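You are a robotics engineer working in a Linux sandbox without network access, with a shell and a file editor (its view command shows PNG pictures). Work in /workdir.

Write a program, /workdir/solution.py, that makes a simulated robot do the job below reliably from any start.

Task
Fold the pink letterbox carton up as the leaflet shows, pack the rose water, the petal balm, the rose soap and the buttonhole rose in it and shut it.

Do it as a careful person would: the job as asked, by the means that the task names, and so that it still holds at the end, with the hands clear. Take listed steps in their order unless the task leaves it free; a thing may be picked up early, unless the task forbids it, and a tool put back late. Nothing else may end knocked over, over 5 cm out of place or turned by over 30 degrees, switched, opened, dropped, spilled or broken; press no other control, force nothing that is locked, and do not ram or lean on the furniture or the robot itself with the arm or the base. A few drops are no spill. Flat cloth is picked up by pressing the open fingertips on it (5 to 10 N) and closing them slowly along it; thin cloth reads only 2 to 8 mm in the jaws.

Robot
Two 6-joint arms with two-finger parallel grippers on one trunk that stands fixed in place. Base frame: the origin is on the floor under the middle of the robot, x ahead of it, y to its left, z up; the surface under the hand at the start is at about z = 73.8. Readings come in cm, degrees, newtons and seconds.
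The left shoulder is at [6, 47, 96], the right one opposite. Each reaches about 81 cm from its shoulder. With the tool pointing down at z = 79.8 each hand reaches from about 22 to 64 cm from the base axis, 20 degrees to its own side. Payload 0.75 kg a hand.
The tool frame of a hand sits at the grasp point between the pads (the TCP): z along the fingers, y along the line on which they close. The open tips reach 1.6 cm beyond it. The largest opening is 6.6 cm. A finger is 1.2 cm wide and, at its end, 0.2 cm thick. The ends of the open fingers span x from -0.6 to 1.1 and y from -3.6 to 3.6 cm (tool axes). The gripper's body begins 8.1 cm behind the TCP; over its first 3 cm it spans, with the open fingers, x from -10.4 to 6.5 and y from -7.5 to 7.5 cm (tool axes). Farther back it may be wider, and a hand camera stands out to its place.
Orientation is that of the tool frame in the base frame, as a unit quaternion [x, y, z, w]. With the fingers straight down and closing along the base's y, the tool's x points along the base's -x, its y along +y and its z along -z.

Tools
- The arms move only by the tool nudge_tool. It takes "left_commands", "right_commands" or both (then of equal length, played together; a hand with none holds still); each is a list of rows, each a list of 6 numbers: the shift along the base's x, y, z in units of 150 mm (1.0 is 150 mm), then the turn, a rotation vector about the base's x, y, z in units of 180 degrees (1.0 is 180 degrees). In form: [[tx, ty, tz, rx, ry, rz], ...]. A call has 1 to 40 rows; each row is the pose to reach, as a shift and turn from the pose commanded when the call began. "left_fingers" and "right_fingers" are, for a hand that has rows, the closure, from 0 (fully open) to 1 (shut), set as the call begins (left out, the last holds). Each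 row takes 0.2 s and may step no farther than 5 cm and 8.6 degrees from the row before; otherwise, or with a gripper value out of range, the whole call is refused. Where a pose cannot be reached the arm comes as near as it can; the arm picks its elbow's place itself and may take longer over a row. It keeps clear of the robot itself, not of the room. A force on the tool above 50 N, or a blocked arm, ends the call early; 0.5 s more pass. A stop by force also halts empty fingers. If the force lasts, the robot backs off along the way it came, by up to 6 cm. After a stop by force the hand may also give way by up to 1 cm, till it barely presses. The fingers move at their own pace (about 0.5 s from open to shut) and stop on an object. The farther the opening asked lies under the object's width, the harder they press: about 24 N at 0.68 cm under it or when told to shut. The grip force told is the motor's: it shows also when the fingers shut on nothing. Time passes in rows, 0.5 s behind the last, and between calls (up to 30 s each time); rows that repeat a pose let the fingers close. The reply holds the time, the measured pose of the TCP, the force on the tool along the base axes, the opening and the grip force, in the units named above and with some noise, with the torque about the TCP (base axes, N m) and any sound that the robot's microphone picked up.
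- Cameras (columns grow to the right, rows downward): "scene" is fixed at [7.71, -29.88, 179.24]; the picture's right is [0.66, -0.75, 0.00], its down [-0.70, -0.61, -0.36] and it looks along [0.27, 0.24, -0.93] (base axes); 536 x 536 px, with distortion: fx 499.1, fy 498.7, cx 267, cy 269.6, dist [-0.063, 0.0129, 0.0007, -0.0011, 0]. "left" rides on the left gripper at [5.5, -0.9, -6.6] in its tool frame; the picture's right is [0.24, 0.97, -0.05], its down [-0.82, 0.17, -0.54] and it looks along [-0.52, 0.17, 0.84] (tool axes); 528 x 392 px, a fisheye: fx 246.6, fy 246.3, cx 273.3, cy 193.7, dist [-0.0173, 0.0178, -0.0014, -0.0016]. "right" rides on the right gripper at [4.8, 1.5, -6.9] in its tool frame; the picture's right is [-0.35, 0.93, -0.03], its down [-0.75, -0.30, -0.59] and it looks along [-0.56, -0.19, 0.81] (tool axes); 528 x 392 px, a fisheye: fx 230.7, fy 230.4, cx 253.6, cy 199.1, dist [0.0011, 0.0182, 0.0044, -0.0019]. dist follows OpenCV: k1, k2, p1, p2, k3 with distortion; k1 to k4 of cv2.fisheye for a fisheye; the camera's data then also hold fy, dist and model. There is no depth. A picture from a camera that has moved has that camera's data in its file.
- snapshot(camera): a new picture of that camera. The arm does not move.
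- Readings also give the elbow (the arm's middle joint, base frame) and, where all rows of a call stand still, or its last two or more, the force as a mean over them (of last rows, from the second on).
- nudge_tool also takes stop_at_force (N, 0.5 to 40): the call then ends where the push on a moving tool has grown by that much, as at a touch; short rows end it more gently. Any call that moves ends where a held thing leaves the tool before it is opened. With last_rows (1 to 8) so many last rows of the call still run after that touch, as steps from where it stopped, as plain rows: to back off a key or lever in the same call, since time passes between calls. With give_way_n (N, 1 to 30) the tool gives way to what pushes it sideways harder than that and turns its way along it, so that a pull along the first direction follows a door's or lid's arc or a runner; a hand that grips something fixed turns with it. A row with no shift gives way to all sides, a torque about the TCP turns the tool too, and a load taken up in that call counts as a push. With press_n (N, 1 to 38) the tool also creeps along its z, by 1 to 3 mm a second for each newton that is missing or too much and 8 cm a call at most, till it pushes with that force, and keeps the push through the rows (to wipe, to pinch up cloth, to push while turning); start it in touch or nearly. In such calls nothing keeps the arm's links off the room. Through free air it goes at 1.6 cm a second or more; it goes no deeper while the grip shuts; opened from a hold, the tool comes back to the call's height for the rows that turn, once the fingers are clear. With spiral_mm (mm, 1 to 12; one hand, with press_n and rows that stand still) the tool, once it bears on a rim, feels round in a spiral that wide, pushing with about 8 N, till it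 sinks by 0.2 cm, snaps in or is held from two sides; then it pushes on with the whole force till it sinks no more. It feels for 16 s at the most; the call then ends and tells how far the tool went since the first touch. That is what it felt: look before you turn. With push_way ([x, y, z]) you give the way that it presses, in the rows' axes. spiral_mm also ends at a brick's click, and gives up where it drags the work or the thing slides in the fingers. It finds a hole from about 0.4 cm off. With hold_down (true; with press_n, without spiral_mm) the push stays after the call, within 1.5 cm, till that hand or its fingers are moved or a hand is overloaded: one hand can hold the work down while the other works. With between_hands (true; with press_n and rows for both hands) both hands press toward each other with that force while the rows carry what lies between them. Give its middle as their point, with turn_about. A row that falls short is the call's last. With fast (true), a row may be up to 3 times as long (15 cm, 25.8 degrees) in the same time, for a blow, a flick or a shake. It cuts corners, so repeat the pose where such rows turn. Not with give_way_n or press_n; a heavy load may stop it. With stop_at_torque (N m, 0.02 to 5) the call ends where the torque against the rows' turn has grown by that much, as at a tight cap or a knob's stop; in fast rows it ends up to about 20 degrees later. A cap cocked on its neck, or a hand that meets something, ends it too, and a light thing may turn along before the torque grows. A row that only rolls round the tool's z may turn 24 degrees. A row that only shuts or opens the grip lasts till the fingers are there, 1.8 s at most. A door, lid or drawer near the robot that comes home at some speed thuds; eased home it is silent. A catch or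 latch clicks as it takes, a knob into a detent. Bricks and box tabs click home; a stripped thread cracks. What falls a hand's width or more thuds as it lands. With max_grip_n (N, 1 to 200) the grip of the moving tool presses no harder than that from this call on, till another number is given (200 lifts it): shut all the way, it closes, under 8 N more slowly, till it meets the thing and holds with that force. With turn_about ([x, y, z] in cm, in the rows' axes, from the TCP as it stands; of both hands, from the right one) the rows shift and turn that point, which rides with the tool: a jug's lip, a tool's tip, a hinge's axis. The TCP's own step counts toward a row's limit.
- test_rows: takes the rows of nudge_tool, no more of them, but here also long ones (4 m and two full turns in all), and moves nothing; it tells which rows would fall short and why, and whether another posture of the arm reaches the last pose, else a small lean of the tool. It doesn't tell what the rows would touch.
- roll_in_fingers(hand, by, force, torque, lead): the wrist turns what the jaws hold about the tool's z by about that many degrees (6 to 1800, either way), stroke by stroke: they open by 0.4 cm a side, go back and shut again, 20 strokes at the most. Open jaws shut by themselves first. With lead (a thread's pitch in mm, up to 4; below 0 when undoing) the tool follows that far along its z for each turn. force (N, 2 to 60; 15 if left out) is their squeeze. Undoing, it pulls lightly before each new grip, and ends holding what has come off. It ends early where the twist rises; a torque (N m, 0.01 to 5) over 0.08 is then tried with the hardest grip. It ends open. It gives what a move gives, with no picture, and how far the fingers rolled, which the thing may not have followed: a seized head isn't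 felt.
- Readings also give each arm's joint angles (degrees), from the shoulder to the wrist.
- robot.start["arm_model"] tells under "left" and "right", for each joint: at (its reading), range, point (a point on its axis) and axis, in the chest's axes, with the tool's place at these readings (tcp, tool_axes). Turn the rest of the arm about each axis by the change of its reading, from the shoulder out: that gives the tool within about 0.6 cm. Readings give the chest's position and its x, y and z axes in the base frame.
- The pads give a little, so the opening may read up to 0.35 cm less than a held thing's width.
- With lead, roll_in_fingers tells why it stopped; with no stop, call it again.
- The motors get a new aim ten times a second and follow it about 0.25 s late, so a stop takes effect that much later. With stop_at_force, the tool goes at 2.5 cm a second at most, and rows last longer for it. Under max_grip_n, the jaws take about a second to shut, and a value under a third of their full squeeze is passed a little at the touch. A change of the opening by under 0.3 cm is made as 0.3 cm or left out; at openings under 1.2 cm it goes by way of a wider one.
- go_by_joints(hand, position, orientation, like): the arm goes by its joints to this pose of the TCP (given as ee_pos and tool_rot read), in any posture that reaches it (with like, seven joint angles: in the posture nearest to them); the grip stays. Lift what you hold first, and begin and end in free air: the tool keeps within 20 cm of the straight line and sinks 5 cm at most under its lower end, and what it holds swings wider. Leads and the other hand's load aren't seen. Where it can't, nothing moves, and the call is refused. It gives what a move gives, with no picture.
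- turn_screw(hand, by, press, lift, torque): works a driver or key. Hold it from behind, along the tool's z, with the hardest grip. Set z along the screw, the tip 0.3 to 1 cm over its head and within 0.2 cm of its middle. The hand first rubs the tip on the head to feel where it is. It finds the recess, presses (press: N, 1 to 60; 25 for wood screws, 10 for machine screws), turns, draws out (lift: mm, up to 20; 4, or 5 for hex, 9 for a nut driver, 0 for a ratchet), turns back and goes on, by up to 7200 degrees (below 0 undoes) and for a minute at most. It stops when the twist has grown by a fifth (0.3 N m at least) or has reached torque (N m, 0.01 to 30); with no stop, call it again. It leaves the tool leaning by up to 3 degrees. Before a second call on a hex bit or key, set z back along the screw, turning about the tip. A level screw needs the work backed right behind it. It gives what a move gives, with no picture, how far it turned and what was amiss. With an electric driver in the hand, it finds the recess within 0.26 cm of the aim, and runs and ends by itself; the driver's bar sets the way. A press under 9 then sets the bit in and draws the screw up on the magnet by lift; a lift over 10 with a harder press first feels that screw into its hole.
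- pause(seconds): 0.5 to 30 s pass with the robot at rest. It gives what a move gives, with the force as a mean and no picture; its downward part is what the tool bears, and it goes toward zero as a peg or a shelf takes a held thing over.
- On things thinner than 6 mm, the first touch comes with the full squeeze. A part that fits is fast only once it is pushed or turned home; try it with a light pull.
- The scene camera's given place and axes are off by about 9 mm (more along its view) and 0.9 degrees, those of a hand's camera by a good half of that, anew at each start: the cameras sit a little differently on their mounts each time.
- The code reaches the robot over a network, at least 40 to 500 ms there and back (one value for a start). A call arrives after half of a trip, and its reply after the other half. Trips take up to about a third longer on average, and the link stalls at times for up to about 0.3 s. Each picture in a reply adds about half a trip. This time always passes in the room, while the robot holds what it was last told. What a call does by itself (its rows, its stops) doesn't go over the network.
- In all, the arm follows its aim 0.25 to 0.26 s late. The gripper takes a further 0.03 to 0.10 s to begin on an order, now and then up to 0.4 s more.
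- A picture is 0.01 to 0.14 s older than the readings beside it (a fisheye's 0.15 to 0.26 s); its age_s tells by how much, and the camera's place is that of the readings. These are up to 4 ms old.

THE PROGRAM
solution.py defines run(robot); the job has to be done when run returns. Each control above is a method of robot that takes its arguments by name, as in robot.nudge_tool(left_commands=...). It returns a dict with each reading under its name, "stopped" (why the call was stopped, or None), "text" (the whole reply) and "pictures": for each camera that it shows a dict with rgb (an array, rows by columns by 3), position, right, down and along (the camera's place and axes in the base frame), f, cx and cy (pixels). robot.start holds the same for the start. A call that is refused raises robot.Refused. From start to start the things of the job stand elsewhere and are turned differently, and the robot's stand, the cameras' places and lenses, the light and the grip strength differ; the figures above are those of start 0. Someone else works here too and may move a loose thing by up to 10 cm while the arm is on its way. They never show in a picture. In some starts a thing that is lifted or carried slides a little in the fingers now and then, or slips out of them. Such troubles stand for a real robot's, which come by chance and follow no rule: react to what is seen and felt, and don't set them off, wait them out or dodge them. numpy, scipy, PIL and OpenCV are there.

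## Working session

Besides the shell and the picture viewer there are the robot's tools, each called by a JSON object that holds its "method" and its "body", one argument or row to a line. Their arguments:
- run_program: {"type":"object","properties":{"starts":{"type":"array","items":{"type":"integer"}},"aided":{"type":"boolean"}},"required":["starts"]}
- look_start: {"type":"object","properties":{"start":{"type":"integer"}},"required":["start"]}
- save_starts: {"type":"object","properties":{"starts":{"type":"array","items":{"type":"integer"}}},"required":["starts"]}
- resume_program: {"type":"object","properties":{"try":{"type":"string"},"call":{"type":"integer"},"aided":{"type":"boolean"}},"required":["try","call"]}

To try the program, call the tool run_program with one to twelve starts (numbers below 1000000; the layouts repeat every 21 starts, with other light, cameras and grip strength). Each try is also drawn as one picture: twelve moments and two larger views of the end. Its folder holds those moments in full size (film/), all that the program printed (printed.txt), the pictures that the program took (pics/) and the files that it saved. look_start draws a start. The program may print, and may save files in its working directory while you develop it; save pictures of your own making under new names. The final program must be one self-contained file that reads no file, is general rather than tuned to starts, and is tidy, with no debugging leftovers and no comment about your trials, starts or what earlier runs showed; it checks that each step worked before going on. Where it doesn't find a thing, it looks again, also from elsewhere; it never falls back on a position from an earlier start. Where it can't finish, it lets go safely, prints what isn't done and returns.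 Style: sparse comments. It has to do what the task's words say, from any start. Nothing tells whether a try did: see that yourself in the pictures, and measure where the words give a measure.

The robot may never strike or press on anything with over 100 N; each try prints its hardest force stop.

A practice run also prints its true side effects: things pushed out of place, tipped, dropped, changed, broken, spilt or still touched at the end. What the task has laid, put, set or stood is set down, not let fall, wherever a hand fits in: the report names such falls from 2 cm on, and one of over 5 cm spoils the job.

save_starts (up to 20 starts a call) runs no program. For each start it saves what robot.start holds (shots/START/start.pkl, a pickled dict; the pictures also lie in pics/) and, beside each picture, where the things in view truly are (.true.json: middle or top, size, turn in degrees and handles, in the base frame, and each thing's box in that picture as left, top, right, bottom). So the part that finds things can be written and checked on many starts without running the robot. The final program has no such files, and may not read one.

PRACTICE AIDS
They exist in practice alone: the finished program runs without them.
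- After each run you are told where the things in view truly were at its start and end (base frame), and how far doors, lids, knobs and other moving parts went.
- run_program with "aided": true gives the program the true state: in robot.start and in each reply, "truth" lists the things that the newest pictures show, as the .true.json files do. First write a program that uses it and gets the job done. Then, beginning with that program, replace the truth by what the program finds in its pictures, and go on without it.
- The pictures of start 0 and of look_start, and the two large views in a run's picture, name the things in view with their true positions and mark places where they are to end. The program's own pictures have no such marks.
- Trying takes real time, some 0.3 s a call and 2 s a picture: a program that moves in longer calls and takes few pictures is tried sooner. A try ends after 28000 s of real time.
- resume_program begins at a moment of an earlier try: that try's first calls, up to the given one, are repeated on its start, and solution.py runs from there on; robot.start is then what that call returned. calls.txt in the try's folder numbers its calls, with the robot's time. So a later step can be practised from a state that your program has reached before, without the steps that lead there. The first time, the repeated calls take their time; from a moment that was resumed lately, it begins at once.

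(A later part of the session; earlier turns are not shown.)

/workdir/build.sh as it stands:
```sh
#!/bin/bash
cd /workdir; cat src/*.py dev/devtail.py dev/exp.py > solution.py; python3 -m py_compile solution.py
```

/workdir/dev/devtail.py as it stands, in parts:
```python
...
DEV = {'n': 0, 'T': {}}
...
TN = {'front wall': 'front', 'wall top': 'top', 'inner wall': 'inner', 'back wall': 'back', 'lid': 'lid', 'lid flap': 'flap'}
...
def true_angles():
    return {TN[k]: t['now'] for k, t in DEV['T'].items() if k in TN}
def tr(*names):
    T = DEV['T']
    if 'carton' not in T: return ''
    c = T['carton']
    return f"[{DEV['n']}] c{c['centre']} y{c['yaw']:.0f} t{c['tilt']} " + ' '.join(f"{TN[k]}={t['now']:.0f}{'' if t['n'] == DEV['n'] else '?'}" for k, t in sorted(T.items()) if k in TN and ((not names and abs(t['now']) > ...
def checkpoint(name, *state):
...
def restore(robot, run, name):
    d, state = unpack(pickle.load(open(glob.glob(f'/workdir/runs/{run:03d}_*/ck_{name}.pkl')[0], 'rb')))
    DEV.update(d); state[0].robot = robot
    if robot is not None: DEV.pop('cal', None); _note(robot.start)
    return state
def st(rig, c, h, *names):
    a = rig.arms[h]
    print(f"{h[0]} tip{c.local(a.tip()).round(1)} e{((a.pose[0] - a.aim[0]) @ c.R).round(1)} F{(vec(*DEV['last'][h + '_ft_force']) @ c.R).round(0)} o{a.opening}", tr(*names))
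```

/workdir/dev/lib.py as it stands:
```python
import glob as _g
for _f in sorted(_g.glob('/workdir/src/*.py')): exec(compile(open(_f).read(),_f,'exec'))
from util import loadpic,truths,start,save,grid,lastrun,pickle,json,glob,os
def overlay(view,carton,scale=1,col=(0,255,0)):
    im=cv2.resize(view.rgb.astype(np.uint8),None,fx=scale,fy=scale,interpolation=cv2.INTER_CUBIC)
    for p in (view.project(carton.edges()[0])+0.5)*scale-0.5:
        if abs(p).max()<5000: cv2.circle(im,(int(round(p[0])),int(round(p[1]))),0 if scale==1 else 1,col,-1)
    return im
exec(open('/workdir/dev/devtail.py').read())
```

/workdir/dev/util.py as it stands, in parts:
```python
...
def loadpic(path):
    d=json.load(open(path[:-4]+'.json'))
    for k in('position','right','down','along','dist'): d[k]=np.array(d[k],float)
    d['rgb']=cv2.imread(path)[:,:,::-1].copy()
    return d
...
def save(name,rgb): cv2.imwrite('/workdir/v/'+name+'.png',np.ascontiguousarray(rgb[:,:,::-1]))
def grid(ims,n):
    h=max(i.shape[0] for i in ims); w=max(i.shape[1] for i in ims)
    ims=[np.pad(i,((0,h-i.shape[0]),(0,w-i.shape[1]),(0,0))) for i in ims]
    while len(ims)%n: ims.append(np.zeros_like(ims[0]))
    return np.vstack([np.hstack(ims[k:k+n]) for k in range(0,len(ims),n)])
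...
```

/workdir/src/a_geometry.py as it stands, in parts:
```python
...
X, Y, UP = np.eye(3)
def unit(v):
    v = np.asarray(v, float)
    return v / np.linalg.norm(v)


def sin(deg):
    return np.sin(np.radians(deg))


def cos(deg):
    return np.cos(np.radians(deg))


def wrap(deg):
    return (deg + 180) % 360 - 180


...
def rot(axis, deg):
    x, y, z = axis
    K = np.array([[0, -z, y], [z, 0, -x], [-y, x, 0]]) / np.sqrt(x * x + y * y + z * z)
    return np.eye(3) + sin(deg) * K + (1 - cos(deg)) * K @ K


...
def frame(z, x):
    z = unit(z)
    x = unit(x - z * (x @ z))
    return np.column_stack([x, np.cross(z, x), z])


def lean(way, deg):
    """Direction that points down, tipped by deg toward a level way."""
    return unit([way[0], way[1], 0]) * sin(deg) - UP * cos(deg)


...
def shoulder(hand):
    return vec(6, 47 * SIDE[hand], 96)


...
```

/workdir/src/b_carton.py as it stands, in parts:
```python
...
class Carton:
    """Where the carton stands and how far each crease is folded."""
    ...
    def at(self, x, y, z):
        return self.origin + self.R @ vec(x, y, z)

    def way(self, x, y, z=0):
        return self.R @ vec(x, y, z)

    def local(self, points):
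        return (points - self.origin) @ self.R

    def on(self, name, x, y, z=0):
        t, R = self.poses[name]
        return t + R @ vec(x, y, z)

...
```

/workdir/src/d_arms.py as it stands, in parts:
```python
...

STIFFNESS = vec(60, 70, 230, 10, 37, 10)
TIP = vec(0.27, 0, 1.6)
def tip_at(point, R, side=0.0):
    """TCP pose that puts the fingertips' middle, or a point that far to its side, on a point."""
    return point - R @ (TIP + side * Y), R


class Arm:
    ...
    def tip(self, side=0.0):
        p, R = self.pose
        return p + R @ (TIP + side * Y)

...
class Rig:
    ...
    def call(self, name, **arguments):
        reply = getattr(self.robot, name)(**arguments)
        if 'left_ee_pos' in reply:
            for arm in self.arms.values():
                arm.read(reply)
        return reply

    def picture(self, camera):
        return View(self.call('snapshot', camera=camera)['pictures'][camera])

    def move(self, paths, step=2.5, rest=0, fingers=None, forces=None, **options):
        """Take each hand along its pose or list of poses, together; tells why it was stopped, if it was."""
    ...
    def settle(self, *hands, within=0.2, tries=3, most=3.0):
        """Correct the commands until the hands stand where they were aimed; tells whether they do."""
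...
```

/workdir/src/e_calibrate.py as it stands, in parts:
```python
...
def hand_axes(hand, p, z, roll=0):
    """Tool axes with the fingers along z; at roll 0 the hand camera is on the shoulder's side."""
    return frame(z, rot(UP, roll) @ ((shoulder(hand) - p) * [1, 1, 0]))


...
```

```bash
cd /workdir && sed -i 's/STIFFNESS = vec(60, 70, 230, 10, 37, 10)/STIFFNESS = vec(43, 265, 227, 10.4, 37, 10.4)/' src/d_arms.py; cat > dev/exp.py <<'EOF'
def run(robot):
    rig,c=restore(robot,7,'cal')
    L,Rr='left','right'
    p=c.at(-5,3,0.5); R=hand_axes(Rr,p,lean(p-shoulder(Rr),15))
    p2=c.at(16.8,2,0); z=unit(-UP+0.15*c.way(-1,0)+0.15*c.way(0,1)); R2=frame(z,c.way(0,-1))
    s=3.3*np.sign(R2[:,1]@c.way(1,0))
    T=lambda p:tip_at(p,R2,s)
    def show(): print('   ',c.local(rig.arms[L].tip(s)).round(1),end=' '); st(rig,c,L)
    rig.move({Rr:[tip_at(p+12*UP,R),tip_at(p+3*UP,R)],L:[T(p2+12*UP),T(p2+3*UP)]},fingers={L:0,Rr:1})
    rig.move({Rr:tip_at(p+1*UP,R),L:T(p2+1*UP)},step=0.5)
    rig.settle(L,Rr)
    rig.move({Rr:tip_at(p,R),L:T(p2)},step=0.3,forces={Rr:-20*UP,L:-2*UP})
    st(rig,c,Rr); show()
    checkpoint('down',rig,c)
    rig.move({L:T(c.at(15.5,2,0))},step=0.3,forces={L:-2*UP+c.way(-6,0)})
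    show(); rig.picture('left')
    for a,r in ((5,5.3),(10,5.3),(20,5.3),(30,5.3),(45,5),(60,4.2),(75,4.2),(90,4.2)):
        rig.move({L:T(c.at(10.15+r*cos(a)+0.15*sin(a),2,r*sin(a)))},step=0.4,forces={L:c.way(-6 if a<40 else -1,0)})
        show()
    rig.picture('left')
    rig.move({L:T(c.at(16,2,6))},step=1)
    show()
    for k in range(2):
        rig.call('pause',seconds=5); print(tr())
    rig.picture('scene'); print(tr())
EOF
./build.sh
```

```text
(no output)
```

{"method": "resume_program", "body": {
  "try": "007_start14",
  "call": 45,
  "aided": true
}}

```text
start 14: the program ran to its end; ended at 109 s after 20 calls; force stops 0; side effects: giftbox is still touched; picture: runs/010_start14/film.png
truly, at the start (base frame, cm): pink letterbox carton middle [42.5, 0.4, 74.3], turned -178.0 degrees; rose water middle [43.6, 39.8, 75.5], turned 146.0 degrees; pink letterbox carton inside top [42.5, 0.3, 74.5], turned -178.0 degrees; petal balm middle [62.7, 25.8, 75.4], turned -16.0 degrees; rose soap middle [39.6, -45.1, 75.3], turned 66.0 degrees; buttonhole rose middle [39.2, -37.1, 76.2], turned 78.0 degrees; pink letterbox carton right front ear middle [29.3, 10.7, 74.3], turned to -0.0 degrees (shut 90.0, open 0.0); pink letterbox carton front wall middle [42.1, 11.2, 74.3], turned to -0.0 degrees (shut 90.0, open 0.0); pink letterbox carton wall top middle [42.0, 14.2, 74.3], turned to -0.0 degrees (shut 90.0, open 0.0); pink letterbox carton right side middle [29.7, 0.0, 74.3], turned to 0.0 degrees (shut 90.0, open 0.0); pink letterbox carton inner wall middle [41.9, 17.2, 74.3], turned to -0.0 degrees (shut 90.0, open 0.0); pink letterbox carton right back ear middle [30.1, -10.8, 74.3], turned to 0.0 degrees (shut 90.0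, open 0.0); pink letterbox carton right lid wing middle [31.5, -21.4, 74.3], turned to 0.0 degrees (shut 90.0, open 0.0); pink letterbox carton back wall middle [42.9, -10.4, 74.3], turned to -0.0 degrees (shut 90.0, open 0.0); pink letterbox carton lid middle [43.2, -20.7, 74.3], turned to 0.0 degrees (shut 90.0, open 0.0); pink letterbox carton left front ear middle [54.9, 11.6, 74.3], turned to -0.0 degrees (shut 90.0, open 0.0)
truly, at the end (base frame, cm): pink letterbox carton middle [45.2, 0.2, 74.3], turned 177.0 degrees; rose water middle [43.6, 39.8, 75.5], turned 146.0 degrees; pink letterbox carton inside top [45.2, 0.1, 74.5], turned 177.0 degrees; petal balm middle [62.7, 25.8, 75.4], turned -16.0 degrees; rose soap middle [39.6, -45.1, 75.3], turned 66.0 degrees; buttonhole rose middle [39.2, -37.1, 76.2], turned 78.0 degrees; pink letterbox carton right side middle [32.4, 1.0, 74.3], turned to 0.2 degrees (shut 90.0, open 0.0); pink letterbox carton back wall middle [44.6, -10.6, 74.3], turned to 0.0 degrees (shut 90.0, open 0.0); pink letterbox carton right back ear middle [31.8, -9.8, 74.3], turned to 0.0 degrees (shut 90.0, open 0.0); pink letterbox carton left side middle [58.0, -0.5, 74.3], turned to 0.0 degrees (shut 90.0, open 0.0); pink letterbox carton left back ear middle [57.4, -11.2, 74.3], turned to 0.1 degrees (shut 90.0, open 0.0); pink letterbox carton right front ear middle [33.0, 11.7, 74.3], turned to -0.0 degrees (shut 90.0, open 0.0); pink letterbox carton front wall middle [45.8, 11.0, 74.3], turned to 0.0 degrees (shut 90.0, open 0.0); pink letterbox carton left front ear middle [58.6, 10.2, 74.3], turned to 0.0 degrees (shut 90.0, open 0.0); pink letterbox carton wall top middle [46.0, 14.0, 74.3], turned to -0.0 degrees (shut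 90.0, open 0.0); pink letterbox carton lid middle [44.0, -20.9, 74.3], turned to -0.0 degrees (shut 90.0, open 0.0)
truly, parts that move: pink letterbox carton right front ear turns from 90 (shut) to 0 (open) degrees: -0 at the start, -0 to -0 on the way, -0 at the end; pink letterbox carton front wall turns from 90 (shut) to 0 (open) degrees: -0 at the start, -0 to -0 on the way, 0 at the end; pink letterbox carton wall top turns from 90 (shut) to 0 (open) degrees: -0 at the start, -0 to -0 on the way, -0 at the end; pink letterbox carton right side turns from 90 (shut) to 0 (open) degrees: 0 at the start, 0 to 0.2 on the way, 0.2 at the end; pink letterbox carton inner wall turns from 90 (shut) to 0 (open) degrees: -0 at the start, -0 to -0 on the way, -0 at the end; pink letterbox carton right back ear turns from 90 (shut) to 0 (open) degrees: 0 at the start, 0 to 0 on the way, 0 at the end; pink letterbox carton right lid wing turns from 90 (shut) to 0 (open) degrees: 0 at the start, 0 to 0 on the way, 0 at the end; pink letterbox carton back wall turns from 90 (shut) to 0 (open) degrees: -0 at the start, -0 to -0 on the way, 0 at the end
r tip[-4.7  3.4  0.5] e[ 0.3  0.3 -0. ] F[-7. -6. 21.] o0.0 [50] c[42.5, 0.4, 74.3] y-178 t0 
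    [16.9  1.7  0. ] l tip[13.7  1.7  0.5] e[ 0.1 -0.3 -0. ] F[ 1. -4.  9.] o6.6 [50] c[42.5, 0.4, 74.3] y-178 t0 
CHECKPOINT down call 50
    [12.9  0.9 -0. ] l tip[9.7 0.9 0.6] e[-2.5 -1.1  0.1] F[12. -4.  6.] o6.6 [51] c[45.1, 0.2, 74.3] y177 t0 
    [12.8  0.9  0.1] l tip[9.5 0.9 0.7] e[-2.6 -1.1 -0.2] F[12. -4. -5.] o6.6 [53] c[45.2, 0.2, 74.3] y177 t0 
  !! 54 {'left hand out of reach, approached as far as the arm can': 'row 2 (row 2: the arm would meet the other arm; short by 0.5 cm and 0.0 degrees)'}
    [12.7  0.9  0.1] l tip[9.5 0.9 0.7] e[-2.6 -1.1 -0.7] F[12. -3. -5.] o6.6 [54] c[45.2, 0.2, 74.3] y177 t0 
  !! 55 {'left hand out of reach, approached as far as the arm can': 'row 1 (row 1: the arm would meet the other arm; short by 0.3 cm and 0.0 degrees)'}
    [12.7  0.9  0.1] l tip[9.5 0.9 0.7] e[-2.4 -1.1 -1.6] F[12. -3. -5.] o6.6 [55] c[45.2, 0.2, 74.3] y177 t0 
  !! 56 {'left hand out of reach, approached as far as the arm can': 'row 1 (row 1: the arm would meet the other arm; short by 0.3 cm and 0.0 degrees)'}
    [12.7  0.9  0.1] l tip[9.5 0.9 0.7] e[-2.  -1.1 -2.4] F[12. -3. -5.] o6.6 [56] c[45.2, 0.2, 74.3] y177 t0 
    [13.5  1.8  1.2] l tip[10.2  1.8  1.7] e[-0.3 -0.2 -2.3] F[ 0. -1. -5.] o6.6 [57] c[45.2, 0.2, 74.3] y177 t0 
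    [12.3  1.9  1.2] l tip[9.  1.9 1.7] e[-0.1 -0.1 -2.4] F[  6. -11.   2.] o6.6 [58] c[45.2, 0.2, 74.3] y177 t0 
    [11.2  1.9  1.6] l tip[8.  1.9 2.1] e[-0.1 -0.1 -2.4] F[  6. -10.   2.] o6.6 [59] c[45.2, 0.2, 74.3] y177 t0 
    [10.7  1.9  1.7] l tip[7.4 1.9 2.2] e[ 0.4 -0.1 -2.5] F[ 7. -7.  3.] o6.55 [60] c[45.2, 0.2, 74.3] y177 t0 
  !! 62 {'left hand out of reach, approached as far as the arm can': 'row 1 (row 1: the arm would meet the other arm; short by 2.7 cm and 2.0 degrees)'}
    [10.7  1.9  1.7] l tip[7.4 1.9 2.2] e[-5.3 -0.1 -4.3] F[ 7. -7.  3.] o6.55 [62] c[45.2, 0.2, 74.3] y177 t0 
[63] c[45.2, 0.2, 74.3] y177 t0 
[64] c[45.2, 0.2, 74.3] y177 t0 
[65] c[45.2, 0.2, 74.3] y177 t0
```

```bash
cd /workdir
cat > dev/exp.py <<'EOF'
def run(robot):
    rig,c=restore(robot,7,'cal')
    L,Rr='left','right'; A=rig.arms[L]
    z=unit(-UP+0.03*c.way(-1,0)+0.05*c.way(0,1)); R2=frame(z,c.way(0,-1))
    sg=np.sign(R2[:,1]@c.way(1,0))
    p=c.at(9.3,-5,0.3)
    T=lambda p,a=0,o=6.6:tip_at(p,rot(c.way(0,-1),a)@R2,-sg*o/2)
    def show(): print('   in',c.local(A.tip(-sg*A.opening/2)).round(1),'out',c.local(A.tip(sg*A.opening/2)).round(1),DEV['last']['left_finger_force'],end=' '); st(rig,c,L)
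    rig.move({L:[T(p+12*UP),T(p+3*UP)]},fingers={L:0})
    rig.move({L:T(p+1*UP)},step=0.5)
    rig.settle(L)
    rig.move({L:T(p)},step=0.3,forces={L:-15*UP})
    show()
    checkpoint('down',rig,c)
    rig.move({L:T(p,0,6.2)},rest=5,forces={L:-15*UP},fingers={L:1},max_grip_n=6)
    show(); rig.picture('left')
    for a in (5,10,20,30,40):
        rig.move({L:[T(p,a-d,6.1) for d in (4,2,0)]},forces={L:-15*UP})
        show()
    rig.picture('left')
    rig.move({L:T(p,40,6.6)},rest=3,forces={L:-5*UP},fingers={L:0}); show()
    rig.move({L:T(p+4*UP+c.way(1,0),40)},step=1)
    show()
    for k in range(2):
        rig.call('pause',seconds=5); print(tr())
    rig.picture('scene'); print(tr())
EOF
./build.sh
```

```text
(no output)
```

{"method": "resume_program", "body": {
  "try": "007_start14",
  "call": 45,
  "aided": true
}}

```text
start 14: the program ran to its end; ended at 109 s after 17 calls; force stops 0; side effects: none; picture: runs/011_start14/film.png
truly, at the start (base frame, cm): pink letterbox carton middle [42.5, 0.4, 74.3], turned -178.0 degrees; rose water middle [43.6, 39.8, 75.5], turned 146.0 degrees; pink letterbox carton inside top [42.5, 0.3, 74.5], turned -178.0 degrees; petal balm middle [62.7, 25.8, 75.4], turned -16.0 degrees; rose soap middle [39.6, -45.1, 75.3], turned 66.0 degrees; buttonhole rose middle [39.2, -37.1, 76.2], turned 78.0 degrees; pink letterbox carton right front ear middle [29.3, 10.7, 74.3], turned to -0.0 degrees (shut 90.0, open 0.0); pink letterbox carton front wall middle [42.1, 11.2, 74.3], turned to -0.0 degrees (shut 90.0, open 0.0); pink letterbox carton wall top middle [42.0, 14.2, 74.3], turned to -0.0 degrees (shut 90.0, open 0.0); pink letterbox carton right side middle [29.7, 0.0, 74.3], turned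 to 0.0 degrees (shut 90.0, open 0.0); pink letterbox carton inner wall middle [41.9, 17.2, 74.3], turned to -0.0 degrees (shut 90.0, open 0.0); pink letterbox carton right back ear middle [30.1, -10.8, 74.3], turned to 0.0 degrees (shut 90.0, open 0.0); pink letterbox carton right lid wing middle [31.5, -21.4, 74.3], turned to 0.0 degrees (shut 90.0, open 0.0); pink letterbox carton back wall middle [42.9, -10.4, 74.3], turned to -0.0 degrees (shut 90.0, open 0.0); pink letterbox carton lid middle [43.2, -20.7, 74.3], turned to 0.0 degrees (shut 90.0, open 0.0); pink letterbox carton left front ear middle [54.9, 11.6, 74.3], turned to -0.0 degrees (shut 90.0, open 0.0)
truly, at the end (base frame, cm): pink letterbox carton middle [44.1, 0.5, 74.3], turned -177.0 degrees; rose water middle [43.6, 39.8, 75.5], turned 146.0 degrees; pink letterbox carton inside top [44.1, 0.3, 74.5], turned -177.0 degrees; petal balm middle [62.7, 25.8, 75.4], turned -16.0 degrees; rose soap middle [39.6, -45.1, 75.3], turned 66.0 degrees; buttonhole rose middle [39.2, -37.1, 76.2], turned 78.0 degrees; pink letterbox carton right side middle [31.3, -0.2, 74.3], turned to 0.1 degrees (shut 90.0, open 0.0); pink letterbox carton right front ear middle [30.7, 10.5, 74.3], turned to 0.0 degrees (shut 90.0, open 0.0); pink letterbox carton front wall middle [43.5, 11.3, 74.3], turned to 0.0 degrees (shut 90.0, open 0.0); pink letterbox carton right back ear middle [31.9, -11.0, 74.3], turned to 0.0 degrees (shut 90.0, open 0.0); pink letterbox carton wall top middle [43.4, 14.3, 74.3], turned to -0.0 degrees (shut 90.0, open 0.0); pink letterbox carton inner wall middle [43.2, 17.2, 74.3], turned to -0.0 degrees (shut 90.0, open 0.0); pink letterbox carton back wall middle [44.7, -10.3, 74.3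], turned to -0.0 degrees (shut 90.0, open 0.0); pink letterbox carton right lid wing middle [33.5, -21.6, 74.3], turned to 0.0 degrees (shut 90.0, open 0.0); pink letterbox carton left side middle [56.9, 1.2, 74.3], turned to 0.0 degrees (shut 90.0, open 0.0); pink letterbox carton left front ear middle [56.3, 11.9, 74.3], turned to 0.0 degrees (shut 90.0, open 0.0)
truly, parts that move: pink letterbox carton right front ear turns from 90 (shut) to 0 (open) degrees: -0 at the start, -0 to -0 on the way, 0 at the end; pink letterbox carton front wall turns from 90 (shut) to 0 (open) degrees: -0 at the start, -0 to -0 on the way, 0 at the end; pink letterbox carton wall top turns from 90 (shut) to 0 (open) degrees: -0 at the start, -0 to -0 on the way, -0 at the end; pink letterbox carton right side turns from 90 (shut) to 0 (open) degrees: 0 at the start, 0 to 4.7 on the way, 0.1 at the end; pink letterbox carton inner wall turns from 90 (shut) to 0 (open) degrees: -0 at the start, -0 to -0 on the way, -0 at the end; pink letterbox carton right back ear turns from 90 (shut) to 0 (open) degrees: 0 at the start, 0 to 0 on the way, 0 at the end; pink letterbox carton right lid wing turns from 90 (shut) to 0 (open) degrees: 0 at the start, 0 to 0 on the way, 0 at the end; pink letterbox carton back wall turns from 90 (shut) to 0 (open) degrees: -0 at the start, -0 to -0 on the way, -0 at the end
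   in [ 9.5 -5.7  0.1] out [16.1 -5.6 -0. ] 0.1 l tip[12.8 -5.7  0. ] e[ 0.2 -0.6 -0.2] F[-1.  2. 22.] o6.55 [49] c[42.5, 0.4, 74.3] y-178 t0 
CHECKPOINT down call 49
   in [ 9.6 -5.5  0.1] out [15.4 -5.5 -0. ] 8.1 l tip[12.5 -5.5  0. ] e[ 0.1 -0.5 -0.2] F[ 5. -7. 17.] o5.76 [50] c[42.6, 0.2, 74.3] y-178 t0 
   in [ 9.5 -5.5  0.2] out [15.3 -5.5  0.4] 7.2 l tip[12.4 -5.5  0.3] e[ 0.1 -0.5 -0.2] F[ 8. -7. 16.] o5.74 [52] c[42.6, 0.2, 74.3] y-178 t0 side+=5
   in [ 9.3 -5.5  0.2] out [14.9 -5.6  0.8] 0.5 l tip[12.1 -5.6  0.5] e[-0.1 -0.5 -0.3] F[ 3. -4. 13.] o5.64 [53] c[42.8, 0.1, 74.3] y-179 t0 side+=4
   in [ 9.5 -5.8  0.2] out [13.  -5.8  1.1] 0.0 l tip[11.3 -5.8  0.6] e[-0.8 -0.7 -0.6] F[ 6. -4. 17.] o3.58 [54] c[42.6, 0.3, 74.3] y-179 t0 
   in [10.2 -6.4  0.2] out [11.1 -6.4  0.6] 0.0 l tip[10.6 -6.4  0.4] e[-1.2 -1.2 -1.3] F[ 6. -4. 14.] o0.96 [55] c[42.1, 0.9, 74.3] y-178 t0 
   in [10.5 -6.6  0.2] out [10.5 -6.6  0.2] 25.5 l tip[10.5 -6.6  0.2] e[-1.1 -1.5 -1.9] F[ 9. -5. 14.] o0.0 [56] c[41.8, 1.2, 74.3] y-178 t0 
   in [ 8.4 -5.5  0.3] out [13.8 -5.3  4.1] 0.1 l tip[11.1 -5.4  2.2] e[-0.8 -0.3 -0.1] F[-4.  5.  1.] o6.6 [58] c[44.2, 0.5, 74.3] y-177 t0 
   in [10.1 -5.   3.7] out [15.3 -4.7  7.7] 0.1 l tip[12.7 -4.9  5.7] e[-0.2  0.1 -0.7] F[-8. 10. -4.] o6.6 [59] c[44.1, 0.5, 74.3] y-177 t0 
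[60] c[44.1, 0.5, 74.3] y-177 t0 
[61] c[44.1, 0.5, 74.3] y-177 t0 
[62] c[44.1, 0.5, 74.3] y-177 t0
```

```bash
cd /workdir && cat >> dev/devtail.py <<'EOF'
def true_carton(c0=None):
    """Truth, moved into the calibrated frame."""
    T = DEV['T']; t = T['carton']
    def pose():
        yaw = t['yaw']; ang = true_angles(); m = Carton((*t['centre'][:2], 0), yaw, ang)
        A, B = [m.origin[:2]], [t['centre'][:2]]
        piv = {'front': (0, -8.15), 'back': (0, 8.15), 'side+': (10.15, 0), 'side-': (-10.15, 0), 'lid': (0, 13.45), 'flap': (0, 28.7), 'top': (0, -13.5), 'inner': (0, -14.2)}
        for k, v in T.items():
            if TN.get(k) in piv and v['n'] == t['n'] and (TN[k] in ('front', 'back', 'side+', 'side-') or abs(v['pivot'][2] - t['centre'][2]) < 0.5):
                A.append(m.on(TN[k], *piv[TN[k]])[:2]); B.append(v['pivot'][:2])
        A, B = np.array(A), np.array(B); a, b = A - A.mean(0), B - B.mean(0)
        d = np.clip(np.degrees((a[:, 0] * b[:, 1] - a[:, 1] * b[:, 0]).sum() / ((a * a).sum() + 30)), -.5, .5)
        return np.r_[B.mean(0) + rot(UP, d)[:2, :2] @ a[0], 0], yaw + d
    o, yaw = pose()
    if 'ref' not in DEV: DEV['ref'] = (c0.origin - o, wrap(c0.yaw - yaw))
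    return Carton(o + DEV['ref'][0], yaw + DEV['ref'][1], true_angles())
EOF
cat > dev/exp.py <<'EOF'
def run(robot):
    rig,c=restore(robot,7,'cal'); true_carton(c)
    L,Rr='left','right'; A=rig.arms[L]
    p=c.at(0,8,0.5); R=hand_axes(Rr,p,lean(p-shoulder(Rr),25))
    p2=c.at(0,-20.8,0); R2=frame(lean(c.way(0,1),35),c.way(1,0))
    s=3.3*np.sign(R2[:,1]@c.way(0,-1))
    T=lambda p:tip_at(p,R2,s)
    def show(): print('   ',c.local(A.tip(s)).round(1),end=' '); st(rig,c,L)
    rig.move({Rr:[tip_at(p+12*UP,R),tip_at(p+3*UP,R)],L:[T(p2+12*UP),T(p2+3*UP)]},fingers={L:0,Rr:1})
    rig.move({Rr:tip_at(p+1*UP,R),L:T(p2+1*UP)},step=0.5)
    rig.settle(L,Rr)
    rig.move({Rr:tip_at(p,R),L:T(p2)},step=0.3,forces={Rr:-20*UP,L:-2*UP})
    st(rig,c,Rr); show()
    checkpoint('down',rig,c)
    f=c.way(0,6)
    rig.move({L:T(c.at(0,-19.3,0)),Rr:tip_at(p,R)},step=0.3,forces={L:-2*UP+f,Rr:-20*UP})
    show(); rig.picture('left')
    for a,r in ((3,11.1),(6,11.1),(10,11.1),(15,11.1),(20,11.1),(30,11.1),(40,11.1)):
        c=true_carton()
        rig.move({L:T(c.at(0,-8.15-r*cos(a),r*sin(a)))},step=0.4,forces={L:f})
        show()
    rig.picture('left')
    rig.move({L:T(c.at(0,-22,8))},step=1)
    show()
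    for k in range(1):
        rig.call('pause',seconds=5); print(tr())
    rig.picture('scene'); print(tr())
EOF
./build.sh
```

```text
(no output)
```

{"method": "resume_program", "body": {
  "try": "007_start14",
  "call": 45,
  "aided": true
}}

```text
start 14: the program ran to its end; ended at 104 s after 17 calls; force stops 0; side effects: giftbox back is still touched; picture: runs/012_start14/film.png
truly, at the start (base frame, cm): pink letterbox carton middle [42.5, 0.4, 74.3], turned -178.0 degrees; rose water middle [43.6, 39.8, 75.5], turned 146.0 degrees; pink letterbox carton inside top [42.5, 0.3, 74.5], turned -178.0 degrees; petal balm middle [62.7, 25.8, 75.4], turned -16.0 degrees; rose soap middle [39.6, -45.1, 75.3], turned 66.0 degrees; buttonhole rose middle [39.2, -37.1, 76.2], turned 78.0 degrees; pink letterbox carton right front ear middle [29.3, 10.7, 74.3], turned to -0.0 degrees (shut 90.0, open 0.0); pink letterbox carton front wall middle [42.1, 11.2, 74.3], turned to -0.0 degrees (shut 90.0, open 0.0); pink letterbox carton wall top middle [42.0, 14.2, 74.3], turned to -0.0 degrees (shut 90.0, open 0.0); pink letterbox carton right side middle [29.7, 0.0, 74.3], turned to 0.0 degrees (shut 90.0, open 0.0); pink letterbox carton inner wall middle [41.9, 17.2, 74.3], turned to -0.0 degrees (shut 90.0, open 0.0); pink letterbox carton right back ear middle [30.1, -10.8, 74.3], turned to 0.0 degrees (shut 90.0, open 0.0); pink letterbox carton right lid wing middle [31.5, -21.4, 74.3], turned to 0.0 degrees (shut 90.0, open 0.0); pink letterbox carton back wall middle [42.9, -10.4, 74.3], turned to -0.0 degrees (shut 90.0, open 0.0); pink letterbox carton lid middle [43.2, -20.7, 74.3], turned to 0.0 degrees (shut 90.0, open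 0.0); pink letterbox carton left front ear middle [54.9, 11.6, 74.3], turned to -0.0 degrees (shut 90.0, open 0.0)
truly, at the end (base frame, cm): pink letterbox carton middle [43.1, -0.2, 74.4], turned -179.0 degrees; rose water middle [43.6, 39.8, 75.5], turned 146.0 degrees; pink letterbox carton inside top [43.1, -0.4, 74.5], turned -179.0 degrees; petal balm middle [62.7, 25.8, 75.4], turned -16.0 degrees; rose soap middle [39.6, -45.1, 75.3], turned 66.0 degrees; buttonhole rose middle [39.2, -37.1, 76.2], turned 78.0 degrees; pink letterbox carton back wall middle [43.2, -11.0, 74.3], turned to 0.1 degrees (shut 90.0, open 0.0); pink letterbox carton inner wall middle [42.8, 16.5, 74.4], turned to 0.8 degrees (shut 90.0, open 0.0); pink letterbox carton right back ear middle [30.4, -11.2, 74.3], turned to 0.1 degrees (shut 90.0, open 0.0); pink letterbox carton lid middle [43.4, -21.3, 74.3], turned to 0.0 degrees (shut 90.0, open 0.0); pink letterbox carton wall top middle [42.8, 13.6, 74.3], turned to 0.7 degrees (shut 90.0, open 0.0); pink letterbox carton left back ear middle [56.0, -10.7, 74.3], turned to 0.1 degrees (shut 90.0, open 0.0); pink letterbox carton front wall middle [42.9, 10.6, 74.4], turned to -0.4 degrees (shut 90.0, open 0.0); pink letterbox carton right side middle [30.2, -0.4, 74.4], turned to 0.0 degrees (shut 90.0, open 0.0); pink letterbox carton left side middle [55.9, 0.0, 74.4], turned to 0.0 degrees (shut 90.0, open 0.0); pink letterbox carton right lid wing middle [31.7, -21.9, 74.3], turned to 0.0 degrees (shut 90.0, open 0.0)
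truly, parts that move: pink letterbox carton right front ear turns from 90 (shut) to 0 (open) degrees: -0 at the start, -0 to -0 on the way, -0 at the end; pink letterbox carton front wall turns from 90 (shut) to 0 (open) degrees: -0 at the start, -0.4 to 1.4 on the way, -0.4 at the end; pink letterbox carton wall top turns from 90 (shut) to 0 (open) degrees: -0 at the start, -0 to 0.8 on the way, 0.7 at the end; pink letterbox carton right side turns from 90 (shut) to 0 (open) degrees: 0 at the start, 0 to 0 on the way, 0 at the end; pink letterbox carton inner wall turns from 90 (shut) to 0 (open) degrees: -0 at the start, -0 to 0.8 on the way, 0.8 at the end; pink letterbox carton right back ear turns from 90 (shut) to 0 (open) degrees: 0 at the start, 0 to 0.1 on the way, 0.1 at the end; pink letterbox carton right lid wing turns from 90 (shut) to 0 (open) degrees: 0 at the start, 0 to 0 on the way, 0 at the end; pink letterbox carton back wall turns from 90 (shut) to 0 (open) degrees: -0 at the start, -0 to 0.1 on the way, 0.1 at the end
r tip[0.4 8.5 0.6] e[0.4 0.5 0.1] F[-6. -4. 21.] o0.0 [49] c[42.4, 0.4, 74.3] y-178 t0 
    [  0.1 -21.3  -0.1] l tip[  0.1 -18.5   1.7] e[ 0.1 -0.4 -0.1] F[ 6. -3.  7.] o6.6 [49] c[42.4, 0.4, 74.3] y-178 t0 
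CHECKPOINT down call 49
    [  0.6 -18.9  -0.1] l tip[  0.6 -16.2   1.8] e[ 0.6  0.4 -0.1] F[  6. -19.   6.] o6.6 [50] c[42.6, 0.2, 74.3] y-178 t0 
    [  0.5 -18.8   0.3] l tip[  0.4 -16.1   2.2] e[ 0.4  0.4 -0.3] F[  1. -19.  -6.] o6.6 [52] c[42.9, -0.1, 74.3] y-179 t0 
    [  0.6 -18.    1.3] l tip[  0.6 -15.3   3.3] e[0.6 1.2 0.2] F[ 0. -1. -6.] o6.6 [53] c[43.1, -0.3, 74.4] y-179 t0 
    [  1.2 -16.5   2.5] l tip[  1.1 -13.9   4.4] e[1.1 2.5 0.6] F[ 1.  0. -5.] o6.6 [54] c[43.1, -0.3, 74.4] y-179 t0 
    [  1.1 -16.3   3.4] l tip[  1.1 -13.7   5.4] e[1.1 2.5 0.6] F[ 0. -1. -6.] o6.6 [55] c[43.1, -0.3, 74.4] y-179 t0 
    [  1.1 -16.    4.4] l tip[  1.  -13.4   6.4] e[1.  2.5 0.6] F[-0. -0. -5.] o6.6 [56] c[43.1, -0.3, 74.4] y-179 t0 
    [  1.1 -15.1   6.2] l tip[  1.1 -12.4   8.2] e[1.1 2.6 0.7] F[-0. -1. -5.] o6.6 [57] c[43.1, -0.2, 74.4] y-179 t0 
    [  1.2 -13.8   7.7] l tip[  1.1 -11.2   9.7] e[1.1 2.7 0.7] F[ 0. -0. -6.] o6.6 [58] c[43.1, -0.2, 74.4] y-179 t0 
    [ -0.4 -21.7   8.3] l tip[ -0.5 -19.   10.2] e[-0.4  0.3  0.3] F[-9.  4. -4.] o6.6 [60] c[43.1, -0.2, 74.4] y-179 t0 
[61] c[43.1, -0.2, 74.4] y-179 t0 
[62] c[43.1, -0.2, 74.4] y-179 t0
```

```bash
cd /workdir && python3 - <<'EOF'
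import sys,time; sys.path.insert(0,'/workdir/dev')
from lib import *
ims=[]
for r in ('009','011','012'):
    f=sorted(glob.glob(f'runs/{r}_start14/pics/*_left.png')); print(f)
    f=[x for x in f if '/000' not in x]
    im=loadpic(f[-2])['rgb']; im=(255*(im/255.)**0.6).astype(np.uint8)
    ims.append(cv2.resize(im[120:290,90:420],None,fx=3.5,fy=3.5,interpolation=cv2.INTER_CUBIC))
save('a',grid(ims[1:],1))
EOF
```

```text
['runs/009_start14/pics/066_left.png', 'runs/009_start14/pics/075_left.png']
['runs/011_start14/pics/066_left.png', 'runs/011_start14/pics/073_left.png']
['runs/012_start14/pics/066_left.png', 'runs/012_start14/pics/075_left.png']
```

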